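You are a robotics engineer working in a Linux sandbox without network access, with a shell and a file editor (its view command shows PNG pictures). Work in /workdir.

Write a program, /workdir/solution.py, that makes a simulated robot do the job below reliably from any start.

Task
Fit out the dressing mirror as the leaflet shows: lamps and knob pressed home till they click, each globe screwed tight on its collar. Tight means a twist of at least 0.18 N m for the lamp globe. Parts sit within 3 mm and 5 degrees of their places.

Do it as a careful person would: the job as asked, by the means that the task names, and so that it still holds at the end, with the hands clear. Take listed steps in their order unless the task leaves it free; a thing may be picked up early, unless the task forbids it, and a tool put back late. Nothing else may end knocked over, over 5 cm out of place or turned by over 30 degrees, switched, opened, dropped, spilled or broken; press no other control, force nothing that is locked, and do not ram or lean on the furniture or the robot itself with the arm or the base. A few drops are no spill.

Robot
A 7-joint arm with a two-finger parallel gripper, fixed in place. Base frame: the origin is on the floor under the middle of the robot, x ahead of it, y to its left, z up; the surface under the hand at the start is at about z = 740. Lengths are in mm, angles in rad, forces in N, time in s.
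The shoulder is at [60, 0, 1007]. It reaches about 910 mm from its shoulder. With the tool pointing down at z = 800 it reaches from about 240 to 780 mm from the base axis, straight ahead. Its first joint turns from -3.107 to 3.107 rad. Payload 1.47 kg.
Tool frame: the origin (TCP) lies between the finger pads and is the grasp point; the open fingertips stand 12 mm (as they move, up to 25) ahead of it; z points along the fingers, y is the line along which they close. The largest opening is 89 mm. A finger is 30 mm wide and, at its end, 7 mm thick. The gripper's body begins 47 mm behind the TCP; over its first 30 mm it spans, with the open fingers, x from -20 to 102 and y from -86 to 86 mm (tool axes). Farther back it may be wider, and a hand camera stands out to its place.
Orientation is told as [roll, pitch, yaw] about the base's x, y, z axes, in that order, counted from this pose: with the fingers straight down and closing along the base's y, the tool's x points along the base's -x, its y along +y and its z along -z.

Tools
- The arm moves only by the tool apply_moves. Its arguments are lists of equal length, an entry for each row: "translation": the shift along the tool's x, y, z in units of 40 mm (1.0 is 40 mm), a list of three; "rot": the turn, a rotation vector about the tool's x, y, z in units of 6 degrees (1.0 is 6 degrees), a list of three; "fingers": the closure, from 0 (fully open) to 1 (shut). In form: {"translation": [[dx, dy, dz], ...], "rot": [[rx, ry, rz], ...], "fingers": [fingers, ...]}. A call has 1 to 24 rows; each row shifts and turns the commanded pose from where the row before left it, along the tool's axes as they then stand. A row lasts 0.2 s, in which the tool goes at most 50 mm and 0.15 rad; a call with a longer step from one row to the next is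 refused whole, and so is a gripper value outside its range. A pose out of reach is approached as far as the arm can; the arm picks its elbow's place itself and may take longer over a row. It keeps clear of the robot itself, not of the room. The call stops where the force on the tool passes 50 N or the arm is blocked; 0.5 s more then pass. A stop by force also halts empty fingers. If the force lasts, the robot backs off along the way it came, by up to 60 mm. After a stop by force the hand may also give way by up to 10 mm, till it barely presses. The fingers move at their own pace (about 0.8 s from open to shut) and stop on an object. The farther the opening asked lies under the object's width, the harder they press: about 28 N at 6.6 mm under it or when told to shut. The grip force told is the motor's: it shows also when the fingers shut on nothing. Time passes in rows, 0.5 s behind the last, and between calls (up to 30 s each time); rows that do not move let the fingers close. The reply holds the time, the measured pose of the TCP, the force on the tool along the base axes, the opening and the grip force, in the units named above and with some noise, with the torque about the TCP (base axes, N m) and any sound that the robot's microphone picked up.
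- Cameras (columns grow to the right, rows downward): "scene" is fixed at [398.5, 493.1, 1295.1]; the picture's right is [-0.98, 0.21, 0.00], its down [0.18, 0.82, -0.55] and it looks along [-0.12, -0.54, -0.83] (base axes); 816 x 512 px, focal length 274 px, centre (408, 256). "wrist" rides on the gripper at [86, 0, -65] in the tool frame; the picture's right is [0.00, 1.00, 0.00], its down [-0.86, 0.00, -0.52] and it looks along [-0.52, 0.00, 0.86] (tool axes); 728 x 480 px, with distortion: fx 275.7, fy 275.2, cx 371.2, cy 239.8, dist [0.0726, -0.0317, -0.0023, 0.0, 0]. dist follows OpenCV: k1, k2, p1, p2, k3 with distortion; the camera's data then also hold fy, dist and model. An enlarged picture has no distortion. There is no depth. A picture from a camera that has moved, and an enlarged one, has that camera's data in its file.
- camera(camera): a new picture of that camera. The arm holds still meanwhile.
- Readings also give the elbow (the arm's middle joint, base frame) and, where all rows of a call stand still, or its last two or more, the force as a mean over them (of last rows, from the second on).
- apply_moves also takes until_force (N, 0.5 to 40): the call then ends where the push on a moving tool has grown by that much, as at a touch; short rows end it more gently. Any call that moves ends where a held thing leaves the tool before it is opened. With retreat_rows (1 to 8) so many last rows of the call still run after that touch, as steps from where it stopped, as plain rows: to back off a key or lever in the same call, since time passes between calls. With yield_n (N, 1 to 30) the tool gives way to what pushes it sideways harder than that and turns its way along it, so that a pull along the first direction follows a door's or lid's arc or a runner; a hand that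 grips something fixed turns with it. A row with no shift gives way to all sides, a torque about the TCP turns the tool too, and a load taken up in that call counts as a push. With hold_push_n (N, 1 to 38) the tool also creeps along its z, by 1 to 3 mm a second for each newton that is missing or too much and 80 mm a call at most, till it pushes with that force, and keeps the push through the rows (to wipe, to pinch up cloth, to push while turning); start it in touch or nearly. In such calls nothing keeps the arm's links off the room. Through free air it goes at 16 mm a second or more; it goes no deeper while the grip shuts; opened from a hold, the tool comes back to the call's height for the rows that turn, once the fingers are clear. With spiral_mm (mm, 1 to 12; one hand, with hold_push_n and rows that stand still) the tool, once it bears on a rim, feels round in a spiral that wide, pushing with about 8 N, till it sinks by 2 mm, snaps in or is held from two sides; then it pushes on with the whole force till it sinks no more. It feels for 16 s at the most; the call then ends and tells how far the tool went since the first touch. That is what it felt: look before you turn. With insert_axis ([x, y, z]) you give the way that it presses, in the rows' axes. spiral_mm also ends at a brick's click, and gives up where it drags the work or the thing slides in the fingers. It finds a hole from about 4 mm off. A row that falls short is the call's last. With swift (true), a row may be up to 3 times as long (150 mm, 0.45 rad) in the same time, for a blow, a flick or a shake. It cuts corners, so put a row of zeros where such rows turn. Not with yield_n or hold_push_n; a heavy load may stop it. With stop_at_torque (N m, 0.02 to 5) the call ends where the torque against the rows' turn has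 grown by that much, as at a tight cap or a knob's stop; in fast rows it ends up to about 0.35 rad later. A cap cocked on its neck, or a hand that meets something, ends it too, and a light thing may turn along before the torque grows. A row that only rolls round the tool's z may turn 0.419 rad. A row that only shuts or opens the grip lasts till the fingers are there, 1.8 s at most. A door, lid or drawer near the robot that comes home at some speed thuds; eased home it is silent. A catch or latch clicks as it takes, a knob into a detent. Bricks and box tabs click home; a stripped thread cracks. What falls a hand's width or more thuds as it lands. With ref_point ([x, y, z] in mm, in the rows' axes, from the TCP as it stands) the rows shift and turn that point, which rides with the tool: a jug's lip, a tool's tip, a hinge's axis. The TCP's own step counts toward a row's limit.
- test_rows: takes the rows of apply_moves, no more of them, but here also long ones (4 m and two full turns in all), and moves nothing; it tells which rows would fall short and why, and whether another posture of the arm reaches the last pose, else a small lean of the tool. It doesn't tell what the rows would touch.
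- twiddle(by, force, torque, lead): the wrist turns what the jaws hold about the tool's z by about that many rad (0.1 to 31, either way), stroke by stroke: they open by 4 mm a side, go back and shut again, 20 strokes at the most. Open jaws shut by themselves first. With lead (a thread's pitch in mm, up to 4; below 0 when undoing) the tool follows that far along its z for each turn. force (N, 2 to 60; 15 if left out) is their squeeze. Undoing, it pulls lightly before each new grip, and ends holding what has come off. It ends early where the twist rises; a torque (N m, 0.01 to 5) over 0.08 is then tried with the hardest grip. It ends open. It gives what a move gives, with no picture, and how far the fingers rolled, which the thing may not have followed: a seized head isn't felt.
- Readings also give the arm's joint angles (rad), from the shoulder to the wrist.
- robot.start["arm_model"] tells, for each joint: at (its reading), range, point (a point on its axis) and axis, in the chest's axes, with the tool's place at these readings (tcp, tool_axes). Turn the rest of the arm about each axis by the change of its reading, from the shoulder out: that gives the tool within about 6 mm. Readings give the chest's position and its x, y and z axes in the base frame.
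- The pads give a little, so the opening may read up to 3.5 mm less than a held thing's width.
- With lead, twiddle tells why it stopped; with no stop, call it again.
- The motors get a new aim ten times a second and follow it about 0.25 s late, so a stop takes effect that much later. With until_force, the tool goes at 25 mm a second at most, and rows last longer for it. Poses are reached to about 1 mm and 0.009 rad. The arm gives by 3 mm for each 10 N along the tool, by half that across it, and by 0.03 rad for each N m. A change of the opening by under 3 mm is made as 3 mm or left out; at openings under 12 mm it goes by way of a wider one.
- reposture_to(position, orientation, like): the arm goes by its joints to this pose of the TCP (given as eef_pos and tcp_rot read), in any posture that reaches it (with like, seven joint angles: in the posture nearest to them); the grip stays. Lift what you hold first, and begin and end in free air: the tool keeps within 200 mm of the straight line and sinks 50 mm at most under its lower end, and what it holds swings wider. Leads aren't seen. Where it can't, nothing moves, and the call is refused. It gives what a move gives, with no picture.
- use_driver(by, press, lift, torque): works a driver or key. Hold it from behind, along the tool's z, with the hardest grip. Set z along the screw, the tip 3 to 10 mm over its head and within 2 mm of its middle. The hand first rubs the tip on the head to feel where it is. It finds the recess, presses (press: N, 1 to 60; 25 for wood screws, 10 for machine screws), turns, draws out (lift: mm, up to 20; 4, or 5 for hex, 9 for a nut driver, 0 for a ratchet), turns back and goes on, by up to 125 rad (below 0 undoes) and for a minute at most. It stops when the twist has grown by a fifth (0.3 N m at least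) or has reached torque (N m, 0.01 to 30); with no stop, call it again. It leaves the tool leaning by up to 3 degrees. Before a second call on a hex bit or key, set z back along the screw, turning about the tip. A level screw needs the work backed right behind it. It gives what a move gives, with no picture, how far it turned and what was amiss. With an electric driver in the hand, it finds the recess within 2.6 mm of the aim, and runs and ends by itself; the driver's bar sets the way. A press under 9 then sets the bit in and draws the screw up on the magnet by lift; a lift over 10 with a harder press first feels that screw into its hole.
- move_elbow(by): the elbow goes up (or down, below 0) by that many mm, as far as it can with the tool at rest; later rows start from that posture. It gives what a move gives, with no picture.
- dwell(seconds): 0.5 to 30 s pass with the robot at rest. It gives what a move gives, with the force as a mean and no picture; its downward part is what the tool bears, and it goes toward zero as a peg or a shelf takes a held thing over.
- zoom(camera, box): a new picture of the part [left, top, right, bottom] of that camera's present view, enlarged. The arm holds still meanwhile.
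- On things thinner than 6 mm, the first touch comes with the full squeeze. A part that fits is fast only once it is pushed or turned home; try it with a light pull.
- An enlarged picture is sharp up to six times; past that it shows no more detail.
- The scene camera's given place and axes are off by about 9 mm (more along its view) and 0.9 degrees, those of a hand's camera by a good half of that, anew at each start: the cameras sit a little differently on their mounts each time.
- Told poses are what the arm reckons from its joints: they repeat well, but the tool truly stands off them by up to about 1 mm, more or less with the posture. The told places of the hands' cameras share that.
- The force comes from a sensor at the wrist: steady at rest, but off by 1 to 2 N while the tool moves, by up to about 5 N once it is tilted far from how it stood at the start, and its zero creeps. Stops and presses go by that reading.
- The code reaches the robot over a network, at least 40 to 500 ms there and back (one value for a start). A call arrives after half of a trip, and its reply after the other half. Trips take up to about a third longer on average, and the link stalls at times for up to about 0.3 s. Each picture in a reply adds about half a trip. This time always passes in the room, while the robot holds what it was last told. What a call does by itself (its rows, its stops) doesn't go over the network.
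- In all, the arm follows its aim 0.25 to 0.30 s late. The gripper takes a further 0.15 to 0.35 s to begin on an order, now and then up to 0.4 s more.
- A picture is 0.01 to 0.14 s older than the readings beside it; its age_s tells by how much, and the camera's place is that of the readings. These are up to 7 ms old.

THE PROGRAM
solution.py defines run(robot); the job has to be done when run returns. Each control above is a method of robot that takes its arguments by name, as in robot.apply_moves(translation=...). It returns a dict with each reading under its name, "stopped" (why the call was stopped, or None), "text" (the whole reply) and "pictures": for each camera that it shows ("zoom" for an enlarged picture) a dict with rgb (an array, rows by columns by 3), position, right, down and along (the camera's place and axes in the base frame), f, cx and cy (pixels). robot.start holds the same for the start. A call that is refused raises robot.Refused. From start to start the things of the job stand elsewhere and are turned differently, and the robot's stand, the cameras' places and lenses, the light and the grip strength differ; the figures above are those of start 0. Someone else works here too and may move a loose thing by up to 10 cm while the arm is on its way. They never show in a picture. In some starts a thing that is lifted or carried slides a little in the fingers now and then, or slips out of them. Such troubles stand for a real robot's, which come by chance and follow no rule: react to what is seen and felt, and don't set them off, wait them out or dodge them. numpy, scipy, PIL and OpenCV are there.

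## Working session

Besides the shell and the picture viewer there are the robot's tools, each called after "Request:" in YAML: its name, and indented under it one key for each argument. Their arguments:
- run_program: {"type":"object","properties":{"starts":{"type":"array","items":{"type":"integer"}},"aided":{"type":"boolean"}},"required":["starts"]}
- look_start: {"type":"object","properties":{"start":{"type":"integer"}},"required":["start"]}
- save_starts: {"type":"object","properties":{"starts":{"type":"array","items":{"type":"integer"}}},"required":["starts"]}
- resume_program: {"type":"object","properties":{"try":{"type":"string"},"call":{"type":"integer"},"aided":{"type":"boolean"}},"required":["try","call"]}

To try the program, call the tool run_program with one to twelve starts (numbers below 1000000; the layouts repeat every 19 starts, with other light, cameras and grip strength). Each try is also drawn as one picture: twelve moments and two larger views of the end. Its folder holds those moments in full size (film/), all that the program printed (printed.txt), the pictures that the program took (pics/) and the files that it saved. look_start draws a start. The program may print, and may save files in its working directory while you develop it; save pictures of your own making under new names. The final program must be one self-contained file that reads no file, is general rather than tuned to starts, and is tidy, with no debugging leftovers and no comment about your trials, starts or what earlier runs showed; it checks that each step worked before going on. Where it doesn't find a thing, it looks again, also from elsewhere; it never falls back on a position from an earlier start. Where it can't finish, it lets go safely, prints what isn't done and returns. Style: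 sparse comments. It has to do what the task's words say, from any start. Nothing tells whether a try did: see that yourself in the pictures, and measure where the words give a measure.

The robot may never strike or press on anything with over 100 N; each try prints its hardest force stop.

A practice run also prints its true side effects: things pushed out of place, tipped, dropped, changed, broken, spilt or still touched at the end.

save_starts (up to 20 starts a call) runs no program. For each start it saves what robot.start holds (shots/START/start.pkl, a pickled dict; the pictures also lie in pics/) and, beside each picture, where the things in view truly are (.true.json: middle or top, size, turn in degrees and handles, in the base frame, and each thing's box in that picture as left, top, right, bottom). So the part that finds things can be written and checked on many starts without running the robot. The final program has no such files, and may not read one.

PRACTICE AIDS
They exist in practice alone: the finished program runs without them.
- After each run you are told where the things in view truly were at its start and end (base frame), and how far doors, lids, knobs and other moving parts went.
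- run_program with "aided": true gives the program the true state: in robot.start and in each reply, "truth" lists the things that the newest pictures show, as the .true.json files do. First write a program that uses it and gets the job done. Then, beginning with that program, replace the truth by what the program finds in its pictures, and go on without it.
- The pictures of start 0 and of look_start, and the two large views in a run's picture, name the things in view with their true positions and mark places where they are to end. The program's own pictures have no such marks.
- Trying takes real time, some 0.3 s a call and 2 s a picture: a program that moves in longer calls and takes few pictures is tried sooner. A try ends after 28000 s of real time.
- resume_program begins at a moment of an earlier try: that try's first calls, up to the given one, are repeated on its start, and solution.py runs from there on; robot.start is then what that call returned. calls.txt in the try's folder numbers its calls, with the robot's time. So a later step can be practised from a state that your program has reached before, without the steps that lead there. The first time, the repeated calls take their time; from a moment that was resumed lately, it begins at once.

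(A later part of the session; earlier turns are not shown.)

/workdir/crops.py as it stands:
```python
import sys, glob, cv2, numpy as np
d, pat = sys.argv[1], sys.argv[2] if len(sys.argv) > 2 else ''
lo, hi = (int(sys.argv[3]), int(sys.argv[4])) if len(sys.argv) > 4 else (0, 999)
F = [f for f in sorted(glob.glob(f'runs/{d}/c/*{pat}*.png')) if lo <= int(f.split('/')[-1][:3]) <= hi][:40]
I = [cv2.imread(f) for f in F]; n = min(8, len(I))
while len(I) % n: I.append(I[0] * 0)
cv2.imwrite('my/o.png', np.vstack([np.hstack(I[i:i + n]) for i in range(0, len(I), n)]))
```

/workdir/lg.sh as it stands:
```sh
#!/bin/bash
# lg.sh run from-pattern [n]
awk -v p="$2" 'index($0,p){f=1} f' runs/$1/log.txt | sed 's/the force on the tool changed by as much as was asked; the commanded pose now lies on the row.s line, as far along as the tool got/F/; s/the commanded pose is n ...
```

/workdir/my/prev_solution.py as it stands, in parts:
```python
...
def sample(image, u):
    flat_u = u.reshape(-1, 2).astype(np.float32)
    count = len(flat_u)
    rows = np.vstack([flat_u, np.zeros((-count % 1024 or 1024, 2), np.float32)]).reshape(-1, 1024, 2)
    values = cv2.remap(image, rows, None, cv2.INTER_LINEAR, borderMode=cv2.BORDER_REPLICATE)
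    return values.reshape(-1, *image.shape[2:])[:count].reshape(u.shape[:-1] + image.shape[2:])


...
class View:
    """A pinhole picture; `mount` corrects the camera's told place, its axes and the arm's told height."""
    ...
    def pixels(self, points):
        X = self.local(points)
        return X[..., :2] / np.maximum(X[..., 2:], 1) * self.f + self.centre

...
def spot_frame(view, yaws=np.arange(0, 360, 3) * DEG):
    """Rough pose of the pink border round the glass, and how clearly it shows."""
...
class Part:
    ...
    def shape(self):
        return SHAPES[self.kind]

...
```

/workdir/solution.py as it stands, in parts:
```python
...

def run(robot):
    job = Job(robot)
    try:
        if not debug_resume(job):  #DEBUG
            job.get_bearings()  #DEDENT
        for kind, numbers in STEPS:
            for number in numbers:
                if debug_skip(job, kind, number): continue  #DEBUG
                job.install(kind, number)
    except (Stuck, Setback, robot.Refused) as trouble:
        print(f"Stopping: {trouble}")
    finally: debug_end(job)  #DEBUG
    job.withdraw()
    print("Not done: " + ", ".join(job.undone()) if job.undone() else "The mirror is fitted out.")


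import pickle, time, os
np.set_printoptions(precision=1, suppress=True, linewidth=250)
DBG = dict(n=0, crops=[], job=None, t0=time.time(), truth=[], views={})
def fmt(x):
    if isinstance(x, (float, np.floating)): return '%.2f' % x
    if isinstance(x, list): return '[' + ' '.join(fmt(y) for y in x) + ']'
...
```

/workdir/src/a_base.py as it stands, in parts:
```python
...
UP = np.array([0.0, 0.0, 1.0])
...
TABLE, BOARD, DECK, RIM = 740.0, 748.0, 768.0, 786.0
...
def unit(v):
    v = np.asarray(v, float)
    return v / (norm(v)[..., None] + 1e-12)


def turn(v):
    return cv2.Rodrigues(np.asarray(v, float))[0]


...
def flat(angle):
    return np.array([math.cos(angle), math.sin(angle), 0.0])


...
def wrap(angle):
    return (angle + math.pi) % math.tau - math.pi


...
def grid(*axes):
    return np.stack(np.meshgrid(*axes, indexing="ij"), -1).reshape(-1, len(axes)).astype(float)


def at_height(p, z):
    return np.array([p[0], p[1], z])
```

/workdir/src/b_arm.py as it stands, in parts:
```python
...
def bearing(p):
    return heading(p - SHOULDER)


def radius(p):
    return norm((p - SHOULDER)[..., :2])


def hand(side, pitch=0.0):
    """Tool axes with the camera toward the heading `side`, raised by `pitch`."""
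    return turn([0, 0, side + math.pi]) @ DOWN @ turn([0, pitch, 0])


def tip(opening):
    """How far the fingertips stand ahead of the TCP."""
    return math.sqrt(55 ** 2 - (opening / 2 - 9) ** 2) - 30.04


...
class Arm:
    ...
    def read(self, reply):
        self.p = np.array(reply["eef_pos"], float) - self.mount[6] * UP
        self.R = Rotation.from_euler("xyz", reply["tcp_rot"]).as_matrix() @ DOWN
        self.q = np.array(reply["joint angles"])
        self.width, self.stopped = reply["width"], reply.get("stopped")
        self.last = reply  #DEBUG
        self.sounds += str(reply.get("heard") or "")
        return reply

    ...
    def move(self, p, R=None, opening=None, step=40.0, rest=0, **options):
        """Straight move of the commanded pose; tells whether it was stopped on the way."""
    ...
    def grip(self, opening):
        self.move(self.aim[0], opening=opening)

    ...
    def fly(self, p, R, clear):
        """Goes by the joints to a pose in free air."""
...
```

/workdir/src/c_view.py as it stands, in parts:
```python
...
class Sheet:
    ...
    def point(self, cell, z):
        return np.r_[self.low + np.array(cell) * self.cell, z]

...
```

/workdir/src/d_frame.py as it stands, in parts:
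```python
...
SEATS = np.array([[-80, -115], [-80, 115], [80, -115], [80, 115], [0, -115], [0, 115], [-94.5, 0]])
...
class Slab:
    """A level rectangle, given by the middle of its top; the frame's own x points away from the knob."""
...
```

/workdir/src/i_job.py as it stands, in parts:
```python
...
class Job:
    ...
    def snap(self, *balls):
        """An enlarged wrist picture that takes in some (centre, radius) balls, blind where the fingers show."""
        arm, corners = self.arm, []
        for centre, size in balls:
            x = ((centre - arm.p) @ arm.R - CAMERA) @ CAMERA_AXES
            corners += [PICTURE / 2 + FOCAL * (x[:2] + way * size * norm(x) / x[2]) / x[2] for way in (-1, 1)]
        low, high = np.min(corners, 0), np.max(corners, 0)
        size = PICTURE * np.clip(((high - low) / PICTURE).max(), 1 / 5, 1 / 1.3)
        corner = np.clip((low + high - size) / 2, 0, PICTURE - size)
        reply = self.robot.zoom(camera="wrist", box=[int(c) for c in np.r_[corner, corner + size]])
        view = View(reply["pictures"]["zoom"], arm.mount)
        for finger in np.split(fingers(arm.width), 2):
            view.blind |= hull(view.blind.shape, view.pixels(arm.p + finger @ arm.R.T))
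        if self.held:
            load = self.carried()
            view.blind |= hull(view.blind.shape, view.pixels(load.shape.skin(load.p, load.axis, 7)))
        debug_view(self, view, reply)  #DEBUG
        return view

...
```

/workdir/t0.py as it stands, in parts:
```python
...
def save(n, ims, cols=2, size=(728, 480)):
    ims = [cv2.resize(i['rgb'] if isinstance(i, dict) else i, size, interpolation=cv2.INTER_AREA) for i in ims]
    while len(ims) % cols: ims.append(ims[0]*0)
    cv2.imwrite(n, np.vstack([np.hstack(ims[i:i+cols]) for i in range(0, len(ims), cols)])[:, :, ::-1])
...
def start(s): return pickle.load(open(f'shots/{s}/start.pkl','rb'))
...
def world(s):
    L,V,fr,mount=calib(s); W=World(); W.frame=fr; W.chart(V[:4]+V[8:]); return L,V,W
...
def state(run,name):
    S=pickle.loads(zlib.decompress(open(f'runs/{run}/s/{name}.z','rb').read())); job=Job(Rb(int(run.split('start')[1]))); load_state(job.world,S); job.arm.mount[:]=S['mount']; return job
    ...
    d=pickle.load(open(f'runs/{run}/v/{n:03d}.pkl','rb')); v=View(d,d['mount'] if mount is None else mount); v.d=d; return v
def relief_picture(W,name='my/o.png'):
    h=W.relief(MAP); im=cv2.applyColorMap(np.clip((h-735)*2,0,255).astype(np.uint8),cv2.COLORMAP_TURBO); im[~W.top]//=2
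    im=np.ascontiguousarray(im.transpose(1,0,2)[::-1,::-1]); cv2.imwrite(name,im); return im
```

```bash
cd /workdir; head -c 900 shots/3/pics/000_scene.true.json; echo; python3 - <<'E'
from t0 import *
ims=[]
for s in range(19):
    S=start(s); v=View(S['pictures']['scene']); fr,q=spot_frame(v)
    ahead=fr.yaw+round(wrap(bearing(fr.centre)-fr.yaw)/(math.pi/2))*math.pi/2
    # leaflet plane: leaning back
    a=flat(ahead); l=np.cross(UP,a); o=at_height(fr.centre,740)+a*200; up=unit(a*0.6+UP*0.8)
    g=grid(np.arange(380,-40,-1.6),np.arange(420,-260,-1.6)); P=o+g[:,:1]*up+g[:,1:]*l
    im=sample(v.rgb,v.pixels(P)).reshape(len(np.arange(380,-40,-1.6)),-1,3).copy(); cv2.putText(im,str(s),(3,14),0,.5,(255,0,0),1); ims.append(im)
save('my/o.png',ims,4,ims[0].shape[1::-1])
E
```

```text
{"time_s": 0.0, "things": [{"name": "mirror frame", "centre": [605.0, 126.0, 763.0], "size": [300.0, 240.0, 46.0], "yaw": -2.0, "tilt": 0, "foot_top_z": [740.0, 786.0], "box": [133, 229, 299, 377]}, {"name": "lamp collar", "centre": [545.0, 493.0, 752.0], "size": [40.0, 38.0, 8.0], "yaw": 23.0, "tilt": 0, "foot_top_z": [748.0, 756.0], "box": [277, 445, 303, 473]}, {"name": "lamp collar", "centre": [565.0, 405.0, 752.0], "size": [40.0, 38.0, 8.0], "yaw": -90.0, "tilt": 0, "foot_top_z": [748.0, 756.0], "box": [253, 401, 277, 426]}, {"name": "lamp collar", "centre": [565.0, 337.0, 752.0], "size": [40.0, 38.0, 8.0], "yaw": -90.0, "tilt": 0, "foot_top_z": [748.0, 756.0], "box": [244, 367, 268, 390]}, {"name": "lamp collar", "centre": [465.0, 514.0, 749.0], "size": [40.0, 38.0, 8.0], "yaw": -32.0, "tilt": 14, "foot_top_z": [738.0, 759.0], "box": [328, 435, 352, 462]}, {"name": "lamp collar", "
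```

View /workdir/my/o.png

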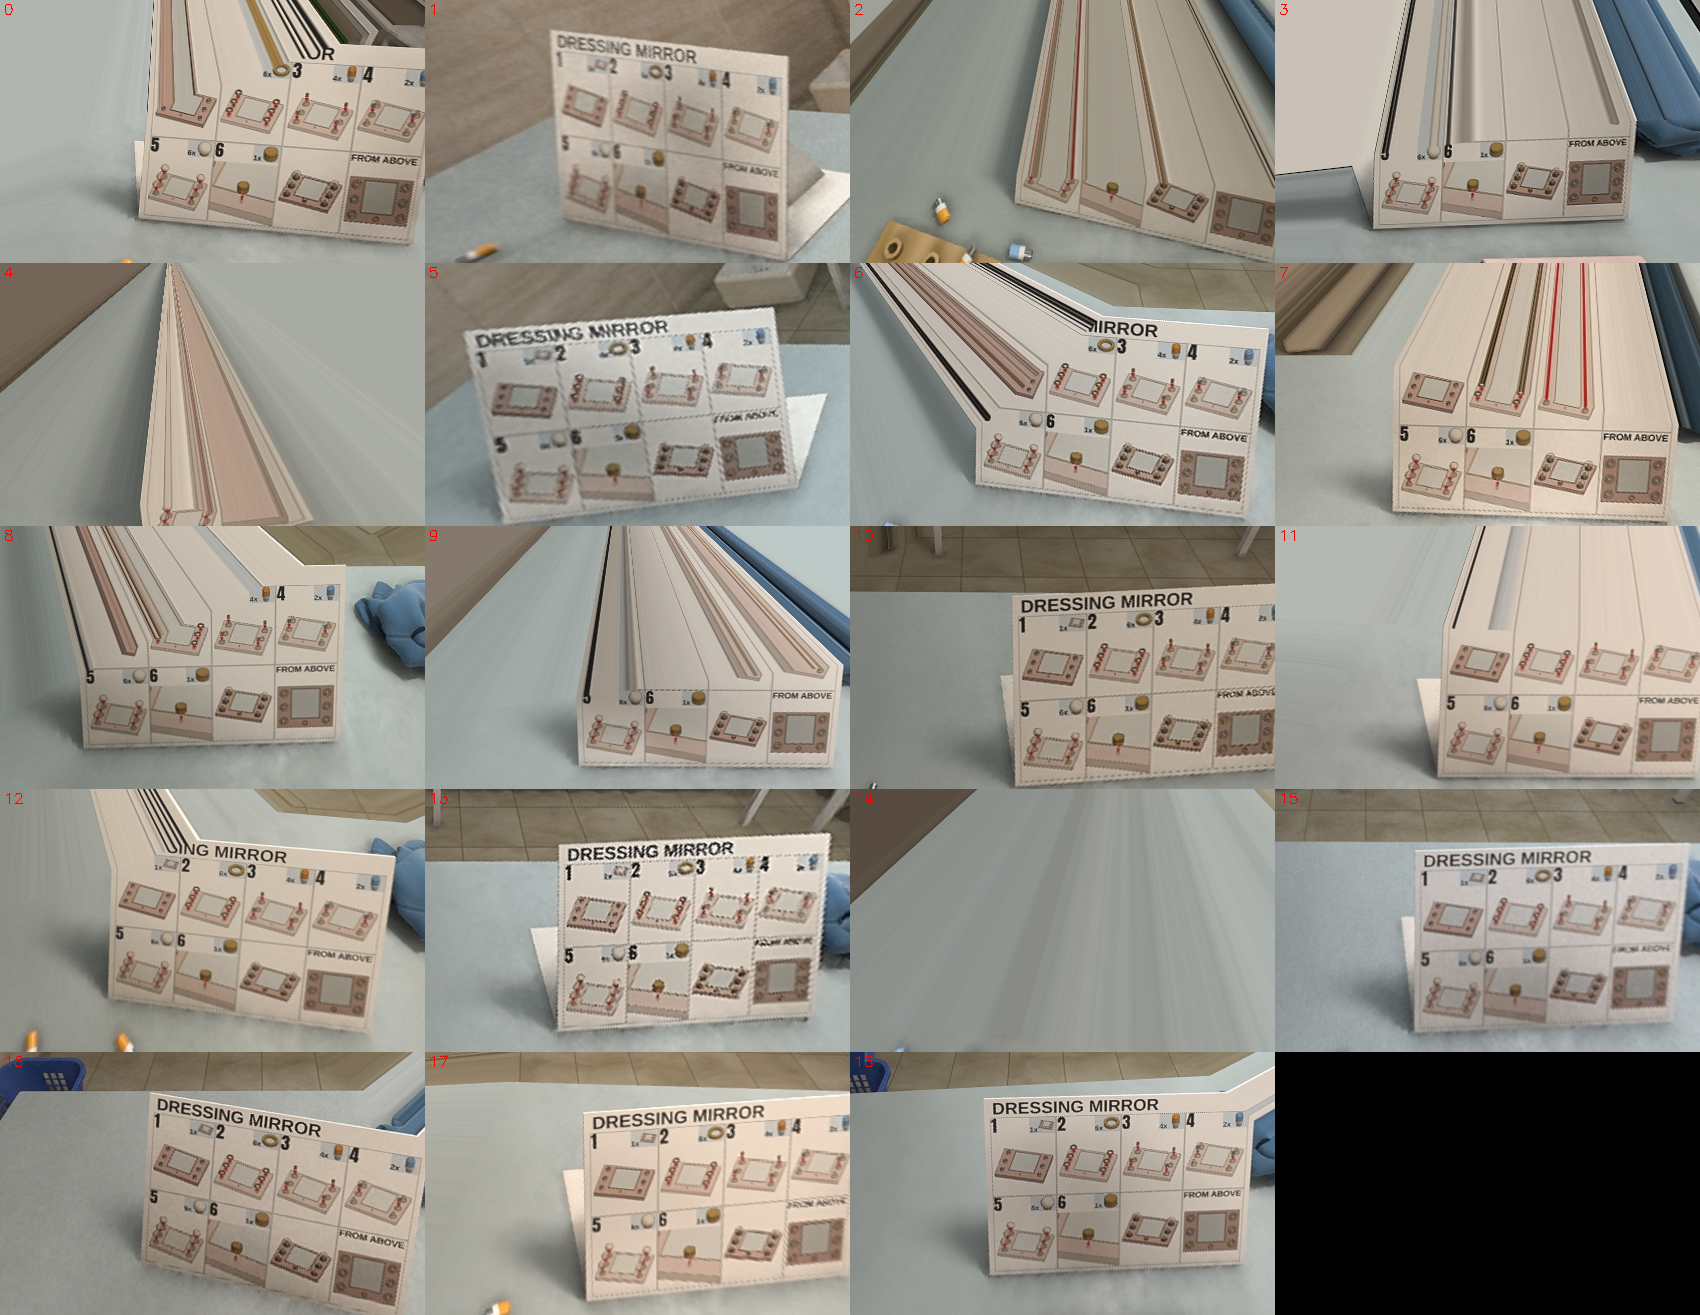

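```bash
cd /workdir; df -h . | tail -1; du -sh runs/026_start0/*
```

```text
/dev/vda        252G  2.7G   79G   4% /
5.7M	runs/026_start0/c
20K	runs/026_start0/calls.txt
3.7M	runs/026_start0/film
1.7M	runs/026_start0/film.png
28K	runs/026_start0/log.txt
61M	runs/026_start0/pics
4.0K	runs/026_start0/printed.txt
288K	runs/026_start0/s
80K	runs/026_start0/solution.py
158M	runs/026_start0/v
```

Request:
run_program:
  starts: [1,3,4,6]
  aided: true

```text
start 1: the program ran to its end; ended at 1119 s after 476 calls; force stops 0; side effects: none; picture: runs/029_start1/film.png
truly, at the start (base frame, mm): mirror frame middle [598.0, 63.0, 763.0], turned -83.0 degrees; lamp collar middle [532.0, 434.0, 752.0], turned 128.0 degrees; lamp collar middle [515.0, 355.0, 752.0], turned -90.0 degrees; lamp collar middle [515.0, 287.0, 752.0], turned -90.0 degrees; lamp collar middle [416.0, 448.0, 750.0], turned 41.0 degrees; lamp collar middle [426.0, 378.0, 752.0], turned -54.0 degrees; lamp collar middle [447.0, 287.0, 752.0], turned -90.0 degrees; warm lamp capsule middle [722.0, 353.0, 748.0], turned 154.0 degrees; lamp globe middle [433.0, -159.0, 773.0], turned 14.0 degrees; daylight lamp capsule middle [665.0, 411.0, 756.0], turned 103.0 degrees; lamp globe middle [445.0, -237.0, 773.0], turned -170.0 degrees; warm lamp capsule middle [685.0, 355.0, 748.0], turned -59.0 degrees; lamp globe middle [552.0, -208.0, 773.0], turned -179.0 degrees; warm lamp capsule middle [597.0, 336.0, 756.0], turned 107.0 degrees; lamp globe middle [557.0, -425.0, 764.0], turned -96.0 degrees; daylight lamp capsule middle [667.0, 468.0, 748.0], turned -44.0 degrees
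truly, at the end (base frame, mm): mirror frame middle [599.0, 66.0, 763.0], turned -93.0 degrees; lamp collar middle [606.0, 180.0, 772.0], turned 50.0 degrees; lamp collar middle [685.0, 176.0, 772.0], turned -27.0 degrees; lamp collar middle [672.0, -53.0, 772.0], turned -78.0 degrees; lamp collar middle [513.0, -43.0, 772.0], turned 4.0 degrees; lamp collar middle [526.0, 185.0, 772.0], turned -21.0 degrees; lamp collar middle [592.0, -48.0, 772.0], turned -111.0 degrees; warm lamp capsule middle [526.0, 186.0, 793.0], turned 89.0 degrees; lamp globe middle [433.0, -159.0, 773.0], turned 14.0 degrees; daylight lamp capsule middle [666.0, 411.0, 756.0], turned 99.0 degrees; lamp globe middle [445.0, -237.0, 773.0], turned -170.0 degrees; warm lamp capsule middle [685.0, 355.0, 748.0], turned -59.0 degrees; lamp globe middle [552.0, -208.0, 773.0], turned -179.0 degrees; warm lamp capsule middle [597.0, 336.0, 756.0], turned 107.0 degrees; lamp globe middle [557.0, -426.0, 764.0], turned -96.0 degrees; daylight lamp capsule middle [667.0, 468.0, 748.0], turned -44.0 degrees
Stopping: the warm could not be fitted
Not done: warm on socket 2, warm on socket 3, warm on socket 4, daylight on socket 5, daylight on socket 6, globe on socket 1, globe on socket 2, globe on socket 3, globe on socket 4, globe on socket 5, globe on socket 6, knob on the shaft

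start 3: the program ran to its end; ended at 1493 s after 580 calls; force stops 0; side effects: none; picture: runs/029_start3/film.png
truly, at the start (base frame, mm): mirror frame middle [605.0, 126.0, 763.0], turned -2.0 degrees; lamp collar middle [545.0, 493.0, 752.0], turned 23.0 degrees; lamp collar middle [565.0, 405.0, 752.0], turned -90.0 degrees; lamp collar middle [565.0, 337.0, 752.0], turned -90.0 degrees; lamp collar middle [465.0, 514.0, 749.0], turned -32.0 degrees; lamp collar middle [473.0, 421.0, 752.0], turned 116.0 degrees; lamp collar middle [497.0, 337.0, 752.0], turned -90.0 degrees; warm lamp capsule middle [731.0, 466.0, 748.0], turned 42.0 degrees; lamp globe middle [466.0, -76.0, 773.0], turned -165.0 degrees; daylight lamp capsule middle [743.0, 374.0, 748.0], turned 177.0 degrees; lamp globe middle [504.0, -385.0, 762.0], turned 30.0 degrees; warm lamp capsule middle [701.0, 533.0, 748.0], turned 94.0 degrees; lamp globe middle [553.0, -69.0, 773.0], turned 27.0 degrees; warm lamp capsule middle [652.0, 255.0, 748.0], turned 95.0 degrees; lamp globe middle [561.0, -223.0, 773.0], turned -89.0 degrees; daylight lamp capsule middle [653.0, 372.0, 756.0], turned 88.0 degrees
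truly, at the end (base frame, mm): mirror frame middle [605.0, 127.0, 763.0], turned -1.0 degrees; lamp collar middle [490.0, 130.0, 772.0], turned 48.0 degrees; lamp collar middle [488.0, 50.0, 772.0], turned -100.0 degrees; lamp collar middle [492.0, 210.0, 772.0], turned 130.0 degrees; lamp collar middle [718.0, 45.0, 772.0], turned -143.0 degrees; lamp collar middle [722.0, 204.0, 772.0], turned 46.0 degrees; lamp collar middle [719.0, 125.0, 772.0], turned -110.0 degrees; warm lamp capsule middle [722.0, 204.0, 793.0], turned 111.0 degrees; lamp globe middle [720.0, 124.0, 801.0], turned 12.0 degrees; daylight lamp capsule middle [490.0, 130.0, 793.0], turned 180.0 degrees; lamp globe middle [490.0, 130.0, 801.0], turned -149.0 degrees; warm lamp capsule middle [488.0, 50.0, 793.0], turned -144.0 degrees; lamp globe middle [488.0, 50.0, 801.0], turned -31.0 degrees; warm lamp capsule middle [492.0, 210.0, 793.0], turned 99.0 degrees; lamp globe middle [492.0, 210.0, 801.0], turned 41.0 degrees; daylight lamp capsule middle [720.0, 124.0, 793.0], turned 123.0 degrees
The mirror is fitted out.

start 4: the program ran to its end; ended at 914 s after 447 calls; force stops 0; side effects: lm globe0 on the floor; lm globe1 on the floor; lm globe4 on the floor; lm globe5 on the floor; picture: runs/029_start4/film.png
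truly, at the start (base frame, mm): mirror frame middle [393.0, 420.0, 763.0], turned -47.0 degrees; lamp collar middle [87.0, 643.0, 752.0], turned 170.0 degrees; lamp collar middle [148.0, 580.0, 752.0], turned -45.0 degrees; lamp collar middle [197.0, 532.0, 752.0], turned -45.0 degrees; lamp collar middle [35.0, 559.0, 752.0], turned 178.0 degrees; lamp collar middle [69.0, 496.0, 748.0], turned -115.0 degrees; lamp collar middle [143.0, 426.0, 749.0], turned -5.0 degrees; warm lamp capsule middle [205.0, 770.0, 748.0], turned 69.0 degrees; lamp globe middle [444.0, 151.0, 773.0], turned 160.0 degrees; daylight lamp capsule middle [230.0, 799.0, 748.0], turned 176.0 degrees; lamp globe middle [723.0, -6.0, 763.0], turned 44.0 degrees; warm lamp capsule middle [287.0, 699.0, 748.0], turned -65.0 degrees; lamp globe middle [515.0, 240.0, 773.0], turned 63.0 degrees; warm lamp capsule middle [281.0, 594.0, 756.0], turned 50.0 degrees; lamp globe middle [631.0, 204.0, 773.0], turned 104.0 degrees; daylight lamp capsule middle [258.0, 553.0, 756.0], turned 122.0 degrees
truly, at the end (base frame, mm): mirror frame middle [672.0, -45.0, 768.0], turned 147.0 degrees; lamp collar middle [577.0, 18.0, 777.0], turned -32.0 degrees; lamp collar middle [533.0, -48.0, 774.0], turned 111.0 degrees; lamp collar middle [812.0, -41.0, 781.0], turned 145.0 degrees; lamp collar middle [724.0, -175.0, 775.0], turned 5.0 degrees; lamp collar middle [768.0, -108.0, 778.0], turned 101.0 degrees; lamp collar middle [621.0, 85.0, 780.0], turned 146.0 degrees; warm lamp capsule middle [620.0, 84.0, 800.0], turned -18.0 degrees; daylight lamp capsule middle [230.0, 799.0, 748.0], turned 176.0 degrees; warm lamp capsule middle [532.0, -49.0, 794.0], turned -75.0 degrees; daylight lamp capsule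 middle [252.0, 564.0, 756.0], turned 120.0 degrees; warm lamp capsule middle [724.0, -176.0, 795.0], turned -67.0 degrees; dimmer knob middle [515.0, 29.0, 749.0], turned 116.0 degrees; globe board middle [688.0, 97.0, 744.0], turned -41.0 degrees
Stopping: no loose warm is to be found
Not done: warm on socket 4, daylight on socket 5, daylight on socket 6, globe on socket 1, globe on socket 2, globe on socket 3, globe on socket 4, globe on socket 5, globe on socket 6, knob on the shaft

start 6: the program ran to its end; ended at 674 s after 305 calls; force stops 0; side effects: none; picture: runs/029_start6/film.png
truly, at the start (base frame, mm): mirror frame middle [445.0, 389.0, 763.0], turned -43.0 degrees; lamp collar middle [194.0, 555.0, 752.0], turned -16.0 degrees; lamp collar middle [148.0, 508.0, 752.0], turned 21.0 degrees; lamp collar middle [264.0, 493.0, 752.0], turned 122.0 degrees; lamp collar middle [91.0, 534.0, 752.0], turned -41.0 degrees; lamp collar middle [156.0, 676.0, 749.0], turned 22.0 degrees; lamp collar middle [222.0, 434.0, 752.0], turned 46.0 degrees; warm lamp capsule middle [263.0, 696.0, 748.0], turned 50.0 degrees; lamp globe middle [486.0, 96.0, 773.0], turned 92.0 degrees; daylight lamp capsule middle [301.0, 730.0, 748.0], turned -57.0 degrees; lamp globe middle [569.0, 20.0, 773.0], turned -118.0 degrees; warm lamp capsule middle [388.0, 624.0, 748.0], turned 93.0 degrees; lamp globe middle [560.0, 175.0, 773.0], turned -35.0 degrees; warm lamp capsule middle [244.0, 603.0, 756.0], turned -124.0 degrees; lamp globe middle [773.0, 45.0, 764.0], turned -136.0 degrees; daylight lamp capsule middle [197.0, 721.0, 751.0], turned 90.0 degrees
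truly, at the end (base frame, mm): mirror frame middle [320.0, 391.0, 773.0], turned -28.0 degrees; lamp collar middle [181.0, 374.0, 775.0], turned 116.0 degrees; lamp collar middle [218.0, 444.0, 782.0], turned 80.0 degrees; lamp collar middle [448.0, 368.0, 785.0], turned 62.0 degrees; lamp collar middle [383.0, 266.0, 774.0], turned -103.0 degrees; lamp collar middle [256.0, 524.0, 801.0], turned 179.0 degrees; lamp collar middle [421.0, 335.0, 781.0], turned 100.0 degrees; warm lamp capsule middle [146.0, 541.0, 756.0], turned -121.0 degrees; lamp globe middle [486.0, 96.0, 773.0], turned 92.0 degrees; daylight lamp capsule middle [301.0, 730.0, 748.0], turned -57.0 degrees; lamp globe middle [569.0, 20.0, 773.0], turned -118.0 degrees; warm lamp capsule middle [180.0, 373.0, 795.0], turned -140.0 degrees; lamp globe middle [560.0, 175.0, 773.0], turned -35.0 degrees; warm lamp capsule middle [209.0, 630.0, 756.0], turned -134.0 degrees; lamp globe middle [773.0, 45.0, 764.0], turned -136.0 degrees; daylight lamp capsule middle [197.0, 721.0, 751.0], turned 90.0 degrees
Stopping: the sockets are not to be seen
Not done: warm on socket 3, warm on socket 4, daylight on socket 5, daylight on socket 6, globe on socket 1, globe on socket 2, globe on socket 3, globe on socket 4, globe on socket 5, globe on socket 6, knob on the shaft
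```

```bash
cd /workdir; ./sm.sh 029_start1 029_start3 029_start4 029_start6 | cut -c1-900
```

```text
##### 029_start1

78s #17 collar0: g(t19 c2 p-19) s.51 ins15/15 i0.98@-2
145s #21 collar1: g(t0 c3 p-0) s.60 ins19/18 i1.01@-2
189s #25 collar2: g(t0 c2 p0) s.60 ins18/18 i0.96@-3
230s #29 collar3: g(t0 c2 p0) s.59 ins19/18 i1.07@-1
271s #33 collar4: g(t1 c2 p0) s.49 ins18/18 i1.04@-1
310s #37 collar5: g(t1 c2 p1) s.59 ins18/18 i1.20@0
349s #41 warm0: g(t90 c10 p-25) s.61 ins8/8 i1.70@0 P32 i1.68@0
404s #46 warm1: g(t90 c15 p25) lay g(t90 c5 p-25) s.60 ins7/7 i1.69@0 i0.30@1 i0.64@7 i0.33@-2 !!#56 the warm is not home!! g(t1 c1 p1) !!#60 the hand did not get where it was sent!! s.02 s.04 !!#61 the warm slipped from the fingers!! g(t2 c1 p2) s.04 s.05 frame !!#68 the frame has moved!! s.31 s.31 frame lay g(t0 c1 p0) !!#74 the hand did not get where it was sent!! !!#74 the arm was stopped on its way!! !!#74 the warm slipped from the fingers!! gone-warm g(t90 c6 p-25) s0.02 s.03 frame !!#81 the frame has moved!! s.34 ins-24/8* s.34 ins-24/7* s.28 s.28 frame ins-24/7* !!#86 the warm does not go onto its seat!! lay g(t90 c6 p-25) s.29 s.29 frame ins-24/7* s.29 s.29 frame ins-24/7* s.30 s.30 frame ins-25/7* !!#98 the warm does not go onto its seat!! s.28 s.28 frame ins-24/7* s.29 s.30 frame ins-24/7* s.31 s.31 frame ins-24/7* !!#107 the warm does not go onto its seat!! lay g(t90 c6 p-25)
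1101 #119 end real 1583 lay
##### 029_start3

55s #17 collar0: g(t14 c0 p-2) s.55 ins9/10 i1.10@0
118s #21 collar1: g(t0 c2 p-0) s.57 ins19/18* i1.16@0
152s #25 collar2: g(t0 c2 p0) s.49 ins18/18 i0.97@0
190s #29 collar3: g(t1 c3 p-0) s.56 ins18/18 i1.17@-1
223s #33 collar4: g(t0 c2 p0) s.52 ins17/18 i1.03@0
255s #37 collar5: g(t0 c2 p0) s.62 ins18/18 i0.92@-1
285s #41 warm0: g(t90 c17 p-25) lay g(t90 c5 p-25) s.62 ins6/7 i1.58@2 P32 i1.75@1
356s #49 warm1: !!#51 the warm does not show under the hand!! g(t91 c16 p50) lay g(t90 c4 p-25) s.65 ins6/7 i1.75@0 P32 i1.75@0
443s #59 warm2: g(t90 c21 p38) lay* g(t90 c4 p-25) s.64 ins7/7 i1.57@1 P32 i1.01@-2
516s #67 warm3: g(t90 c17 p0) !!#70 there is no free spot within reach!! lay g(t90 c5 p-25) s.61 ins6/7 i1.69@2 i1.75@0
594s #78 daylight4: g(t90 c13 p0) lay g(t90 c5 p-25) s.61 ins7/7 i1.71@2 P32 i1.73@0
671s #86 daylight5: g(t90 c15 p-25) REF lay g(t90 c5 p-25) s.66 ins6/7 i1.49@2 P32 i1.80@0
746s #94 globe0: g(t1 c0 p0) s.60 ins4/10* tw18.88 i0.86@-1
854s #98 globe1: g(t1 c0 p0) s.59 ins4/10* tw18.5 tw0.349 i0.98@0
972s #102 globe2: g(t1 c0 p0) s.60 ins4/10* tw19.02 i0.81@0
1081s #106 globe3: g(t1 c0 p0) s.64 ins4/10* tw18.81 i0.92@0
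1190s #110 globe4: g(t1 c0 p0) s.56 ins3/10* tw17.97 tw0.698 i0.88@0
1315s #114 globe5: g(t78 c13 p-25) lay g(t2 c0 p0) s.63 ins4/10* tw18.97 i0.80@0
1454s #121 knob6: g(t0 c2 p0) s.43 ins11/11 i1.03@0 P32 i1.16@-1
1491 #126 end real 1814
##### 029_start4

60s #17 collar0: g(t14 c1 p2) s.68 ins14/14 i0.80@-1
118s #21 collar1: g(t0 c3 p-0) s.58 ins18/18 i0.89@-2
154s #25 collar2: g(t0 c2 p-0) s.54 ins15/18* i1.15@0
188s #29 collar3: g(t1 c3 p1) s.54 ins18/18 i0.87@-2
220s #33 collar4: g(t0 c2 p-0) s.53 ins19/18 i1.06@-1
254s #37 collar5: g(t14 c8 p2) s.53 ins15/16 i0.95@-3
285s #41 warm0: g(t90 c9 p-25) s.61 ins6/7 i1.77@0 P32 i1.67@0
335s #46 warm1: g(t90 c9 p-25) s.59 ins12/12 i1.57@0 P32 i1.61@-2
379s #51 warm2: g(t90 c13 p-12) lay g(t90 c6 p-25) !!#56 the fingers missed the warm!! gone-warm g(t90 c5 p-25) s.58 ins7/7 i1.69@1 P32 i0.63@-3
474s #61 warm3: g(t90 c18 p0) lay g(t90 c5 p-25) s.38 ins6/6 i1.68@0 P32 i0.41@8 i0.15@3 i0.23@7 !!#71 the warm is not home!! REF REF g(t1 c1 p1) !!#103 the hand did not get where it was sent!! s.03 s.05 !!#104 the warm slipped from the fingers!! gone-globe gone-daylight gone-globe gone-globe gone-globe gone-globe gone-globe gone-knob REF REF gone-globe gone-globe gone-knob
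888 #134 end real 1102
##### 029_start6

65s #17 collar0: g(t0 c2 p0) s.56 ins19/18 i1.14@-1
133s #21 collar1: g(t1 c2 p1) s.52 ins18/18 i1.11@-1
180s #25 collar2: g(t1 c2 p1) s.54 ins17/17 i1.09@0
217s #29 collar3: g(t14 c2 p2) s.58 ins13/13 i0.96@0
256s #33 collar4: g(t0 c2 p-0) s.54 ins18/18 i1.11@-1
292s #37 collar5: g(t0 c2 p0) s.56 ins18/18 i1.04@-2
327s #41 warm0: g(t115 c13 p-25) lay g(t90 c4 p-25) s.58 ins8/8 i1.67@1 P32 i1.74@0
407s #49 warm1: g(t90 c13 p-12) lay g(t90 c4 p-25) s.57 ins7/7 i1.59@1 P32 i1.78@-1
484s #57 warm2: !!#59 the warm does not show under the hand!! g(t91 c15 p12) lay g(t90 c4 p-25) s.53 ins7/7 i1.65@1 P32 i0.36@-3 i0.17@-3 i0.21@-1 !!#69 the warm is not home!! g(t0 c1 p0) !!#73 the hand did not get where it was sent!! s.00 s.06 frame frame frame
659 #80 end real 975 lay
```

```bash
cd /workdir; ./lg.sh 029_start1 '#52 ' 30 170 | tail -24; echo; ./lg.sh 029_start6 '#65 ' 14 170; echo; ./lg.sh 029_start4 '#60 ' 8 170;  ./lg.sh 029_start4 '#67 ' 10 170; grep -h ' press ' runs/029_start3/log.txt runs/026*/log.txt | grep -v touch | sed 's/stopped in row/r/; s/: the force.*got//' | cut -c1-100; python3 crops.py 029_start1 '' 52 61; cp my/o.png my/a.png; python3 crops.py 029_start6 '' 65 73; cp my/o.png my/b.png;  python3 crops.py 029_start4 '' 59 71; python3 -c "
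import cv2,numpy as np
I=[cv2.imread('my/'+n) for n in ('a.png','b.png','o.png')]
cv2.imwrite('my/o.png',np.vstack([np.pad(i,((0,0),(0,1600-i.shape[1]),(0,0))) for i in I]))"
```

```text
 494 #55 inspect warm 0.64 7 (np.float64(0.7), np.float64(0.7))
 503 #56 inspect warm 0.33 -2 (np.float64(0.0), np.float64(0.0))
 503 #56 TROUBLE the warm is not home
 503 #56   at [457.3 269.8 852.9] 50.40 None 
 512 #58 stock + warm(505,172,792 t1 1.64) globe(655,184,791 t101 0.89) -
 537 #60 hover warm[505.8 172.5 792.5] t1 1.73 1.56 (([-0.2, -0.5, -0.5]), 0)
 537 #60 grasp warm [505.8 172.5 792.5] 0.61 cost 1.30 pitch 0.61 15.99 25.99 [ 1.   0.  21.1]
 545 #60 shut 15.70 [0.20 -1.20 0.10]
 547 #60 TROUBLE the hand did not get where it was sent
 547 #60   at [502.9 169.8 854.7] 15.70 None 
 551 #61 held [ 2.9 -0.5  1.6] -0.09 -17.42 -1.66 [0.34 0.68 0.69 0.75]
 551 #61 seat [-0.3  0.2  0. ] 0.02
 551 #61 seat [ 4.9  2.  -0. ] 0.04
 558 #61 TROUBLE the warm slipped from the fingers
 558 #61   at [546.9 134.2 990.9] 0.00 None 
 563 #63 stock + warm(527,-29,786 t1 1.61) warm(579,198,792 t1 1.54) -
 591 #65 hover warm[526.4 -23.6 787.2] t2 0.97 1.26
 591 #65 grasp warm [526.4 -23.6 787.2] 1.97 cost 1.20 pitch 1.96 15.99 25.99 [ 3.9 -0.  20.8]
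 599 #65 shut 15.70 [-2.30 -1.30 5.50]
 605 #66 held [ 3.  -0.1 -3.5] 0.22 2.19 -1.04 [1.54 0.84 1.54 0.88]
 605 #66 seat [ 0.8 -0.  -0. ] 0.04
 605 #66 seat [ 0.9 -4.3  0. ] 0.05
 614 #68 frame [629.7  66.4 768. ] -12.64 [-1.6 -2.2  2.8  0.3 -0.5 -0.3  0.1] 9 [0.1 0.3 2.3]
 614 #68 TROUBLE the frame has moved

 549 #65 held [-1.1  0.8  0.1] 64.96 64.69 0.04 [1.54 1.54 1.11 0.71]
 549 #65 seat [-0.  -0.   0.1] 0.53
 556 #65 insert warm 2 room 7.26 depth 6.55 off [ 0.6 -0.4] [1.20 0.70 0.40] False 
 558 #66 inspect warm 1.65 1 (np.float64(0.0), np.float64(0.0))
 569 #66 press touch [0.5 0.3 2. ] stopped in row 13: F
 573 #66 press 32 [ 0.1 -1.4  0.6] [-0.90 -0.50 1.70] stopped in row 16: F snap
 575 #67 inspect warm 0.36 -3 (np.float64(0.0), np.float64(0.0))
 579 #68 inspect warm 0.17 -3 (np.float64(0.7), np.float64(0.7))
 587 #69 inspect warm 0.21 -1 (np.float64(0.7), np.float64(0.7))
 587 #69 TROUBLE the warm is not home
 587 #69   at [512.4 456.4 853.5] 50.10 None 
 594 #71 stock + warm(586,374,792 t0 1.81) globe(558,173,771 t75 1.00) globe(419,521,791 t133 0.83) knob(702,408,753 t91 0.81) - globe[558.6 176.  774. ] t3
 624 #73 hover warm[586.6 374.4 792.6] t0 1.82 1.61 (([-1.4,  0.4, -0.4]), 0)
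 624 #73 grasp warm [586.6 374.4 792.6] 0.17 cost 1.30 pitch 0.15 15.99 25.99 [-0.5  0.  20.9]

 459 #60 inspect warm 1.69 1 (np.float64(0.0), np.float64(0.0))
 468 #60 press touch [0.6 0.1 0.9] stopped in row 13: F
 472 #60 press 32 [-0.2 -0.6 -0.2] [-0.10 -0.70 0.90] stopped in row 16: F snap
 474 #61 inspect warm 0.63 -3 (np.float64(0.0), np.float64(0.0))
 474 #61 ===== warm 3 real 521
 486 #63 hover warm[176.1 671.5 755.4] t90 1.37 1.48
 486 #63 grasp warm [176.1 671.5 755.4] 89.91 cost 17.51 pitch 0.00 37.00 44.00 [-12.5  -0.   18.3]
 493 #63 shut 36.80 [0.60 -0.20 -0.20]
 530 #67 held [-0.3  0.3 -0.4] 65.28 65.27 -0.32 [1.47 1.47 1.05 0.70]
 530 #67 seat [-0.5  1.3  0. ] 0.38
 536 #67 insert warm 3 room 6.02 depth 5.84 off [-0.4  0.3] [-1.20 2.40 3.10] False 
 538 #68 inspect warm 1.68 0 (np.float64(0.0), np.float64(0.0))
 546 #68 press touch [ 0.7 -0.1  1. ] stopped in row 13: F
 550 #68 press 32 [ 0.5 -0.7 -0. ] [-1.00 -2.00 3.00] stopped in row 16: F snap
 551 #69 inspect warm 0.41 8 (np.float64(0.7), np.float64(-0.7))
 558 #70 inspect warm 0.15 3 (np.float64(0.0), np.float64(0.0))
 565 #71 inspect warm 0.23 7 (np.float64(0.7), np.float64(0.7))
 565 #71 TROUBLE the warm is not home
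 355 #48 press 32 [-1.2 -0.   1.1] [-2.00 0.10 3.00] r 17 snap
 441 #58 press 32 [0.5 0.2 0.8] [-0.80 0.00 1.40] r 12 snap
 515 #66 press 32 [-1.5 -0.5  0.9] [-1.50 -0.50 2.70] r 17 snap
 670 #85 press 32 [-0.6 -0.3  1.1] [-1.00 -0.10 1.90] r 17 snap
 745 #93 press 32 [-0.1 -0.   0.8] [-1.20 -0.70 1.60] r 12 snap
1490 #125 press 32 [-1.   0.4 -0.1] [-1.10 -1.10 1.60] r 13 snap
 381 #48 press 32 [-0.4 -0.2  0. ] [-1.10 0.50 1.80] r 11 snap
 497 #61 press 32 [-0.6 -0.  -0.3] [-0.40 0.20 1.10] r 14 snap
 581 #69 press 32 [ 0.  -0.2 -0.3] [-0.40 0.30 0.30] r 15 snap
 713 #81 press 32 [-0.7 -0.4 -0.3] [-1.50 -0.20 3.10] r 17 snap
 787 #89 press 32 [-0.8 -0.1 -0.1] [-1.20 0.20 1.60] r 14 snap
 888 #99 press 32 [-0.7 -0.2 -0.2] [-1.60 -0.30 1.80] r 16 snap
1916 #156 press 32 [-0.5 -0.3 -1.2] [-0.90 0.10 0.80] r 12 snap
 360 #48 press 32 [ 0.5 -0.2  0.3] [-0.70 -0.90 1.40] r 8 snap
 437 #56 press 32 [-0.6  0.1  0.4] [-1.40 -1.30 1.80] r 12 snap
 511 #64 press 32 [-0.8 -0.1  0.4] [-0.30 -0.60 1.60] r 15 snap
 568 #71 press 32 [-1.  -0.4  0.4] [-0.30 -0.50 0.70] r 17 snap
 617 #76 press 32 [-0.5 -0.1  0.3] [-2.30 0.20 2.20] r 13 snap
 661 #81 press 32 [-0.2  0.1  0.4] [0.20 -0.20 -0.40] r 14 snap
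1516 #122 press 32 [-0.3 -0.1 -0.6] [-0.60 0.00 -1.00] r 10 snap
```

View /workdir/my/o.png

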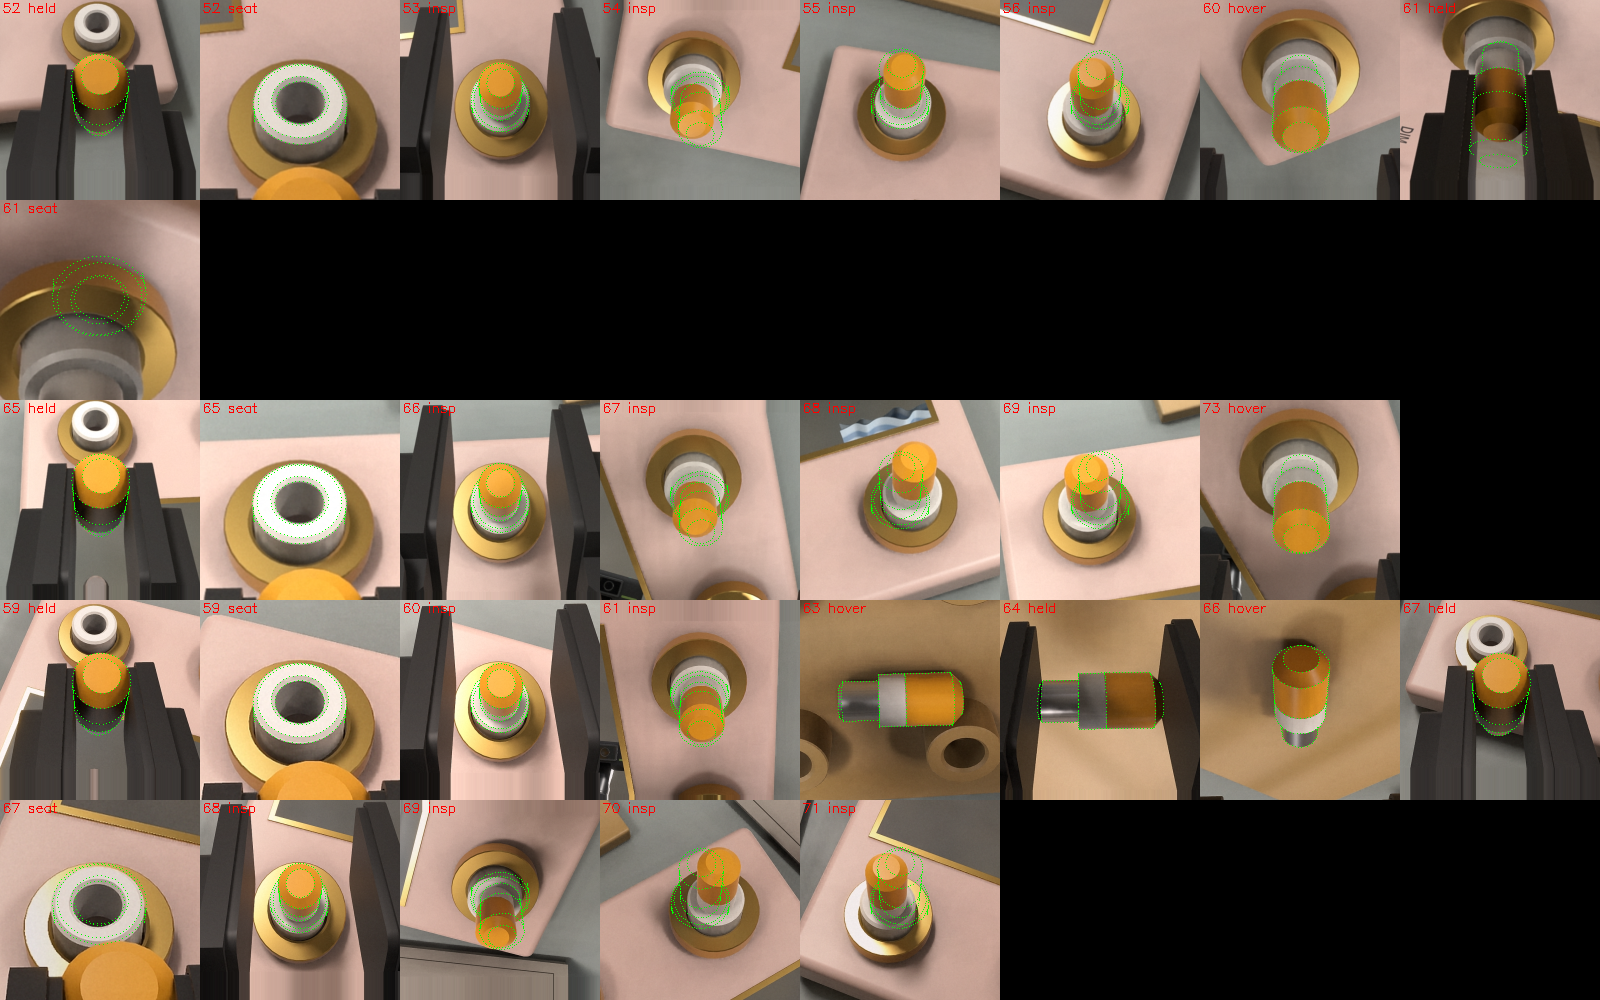

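```bash
cd /workdir; grep -A6 '#53 inspect' runs/029_start1/log.txt | cut -c1-200 | head -4; grep -m2 ' frame ' runs/029_start6/log.txt; cat src/a_base.py src/b_arm.py src/c_view.py src/d_frame.py | grep -v '#DEBUG' > solution.py; python3 - <<'E' >> solution.py
from t0 import *
fr=state('029_start6','collar0').world.frame
print(f'''
def run(robot):
    np.set_printoptions(precision=1, suppress=True, linewidth=200)
    arm=Arm(robot); fr=Slab(np.array({fr.centre.tolist()}),{fr.yaw})
    arm.grip(0)
    for n,side,mode in ((2,0,'step'),(0,0,'step'),(2,0,'hold'),(0,0,'hold'),(3,0,'yield'),(1,0,'yield'),(3,1.57,'step')):
        p=fr.point(SEATS[n],RIM+tip(0)); R=hand(bearing(p)+math.pi+side)
        arm.fly(p+40*UP,R,lambda p,R:p[2]>840); arm.move(p+6*UP)
        arm.move(p-4*UP,step=1.5,until_force=4)
        B=turn(bearing(p)*UP); t=arm.p.copy()
        def show(): print('  aim',(arm.aim[0]-t)@B,'p',(arm.p-t)@B,'F',np.array(arm.last['wrist_force'])@B,np.array(arm.last.get('mean force',[0,0,0]))@B,str(arm.stopped)[:40])
        print(n,mode,round(radius(p)),arm.q)
        if mode=='step':
            for k in range(5):
                arm.last=robot.apply_moves(translation=[[0,0,0]],rot=[[0,0,0]],fingers=[1]) if 0 else None
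                arm.move(arm.aim[0]+4*(-UP-0.33*flat(bearing(p))),step=2,until_force=40); show()
        else:
            for f in (20,35):
                arm.move(arm.aim[0],rest=7,hold_push_n=f,**(dict(yield_n=1.5) if mode=='yield' else {{}})); show()
        arm.move(t,step=3,until_force=40); arm.move(t+40*UP)
'''.replace("                arm.last=robot.apply_moves(translation=[[0,0,0]],rot=[[0,0,0]],fingers=[1]) if 0 else None\n",""))
E
sed -i 's/        self.sounds += str/        self.last = reply; self.sounds += str/' solution.py; python3 -m py_compile solution.py
```

```text
 476 #53 inspect warm 1.69 0 (np.float64(0.0), np.float64(0.0))
 488 #53 press touch [-0.2  0.  -0. ] stopped in row 12: the force on the tool changed by as much as was asked; the commanded pose now lies on the row's line, as far along as the tool got
 489 #54 inspect warm 0.30 1 (np.float64(-0.7), np.float64(0.7))
 494 #55 inspect warm 0.64 7 (np.float64(0.7), np.float64(0.7))
  46 #13 frame [444.  388.6 768. ] 47.39 [-2.6 -1.4 -4.9  0.5  0.4  1.6 -0. ] 28 [0.1 0.2 0.2]
  65 #17 frame [444.1 388.6 768. ] 47.40 [-2.2 -1.5 -4.9  0.5  0.2  1.5 -0.1] 35 [0.1 0.2 0.3]
```

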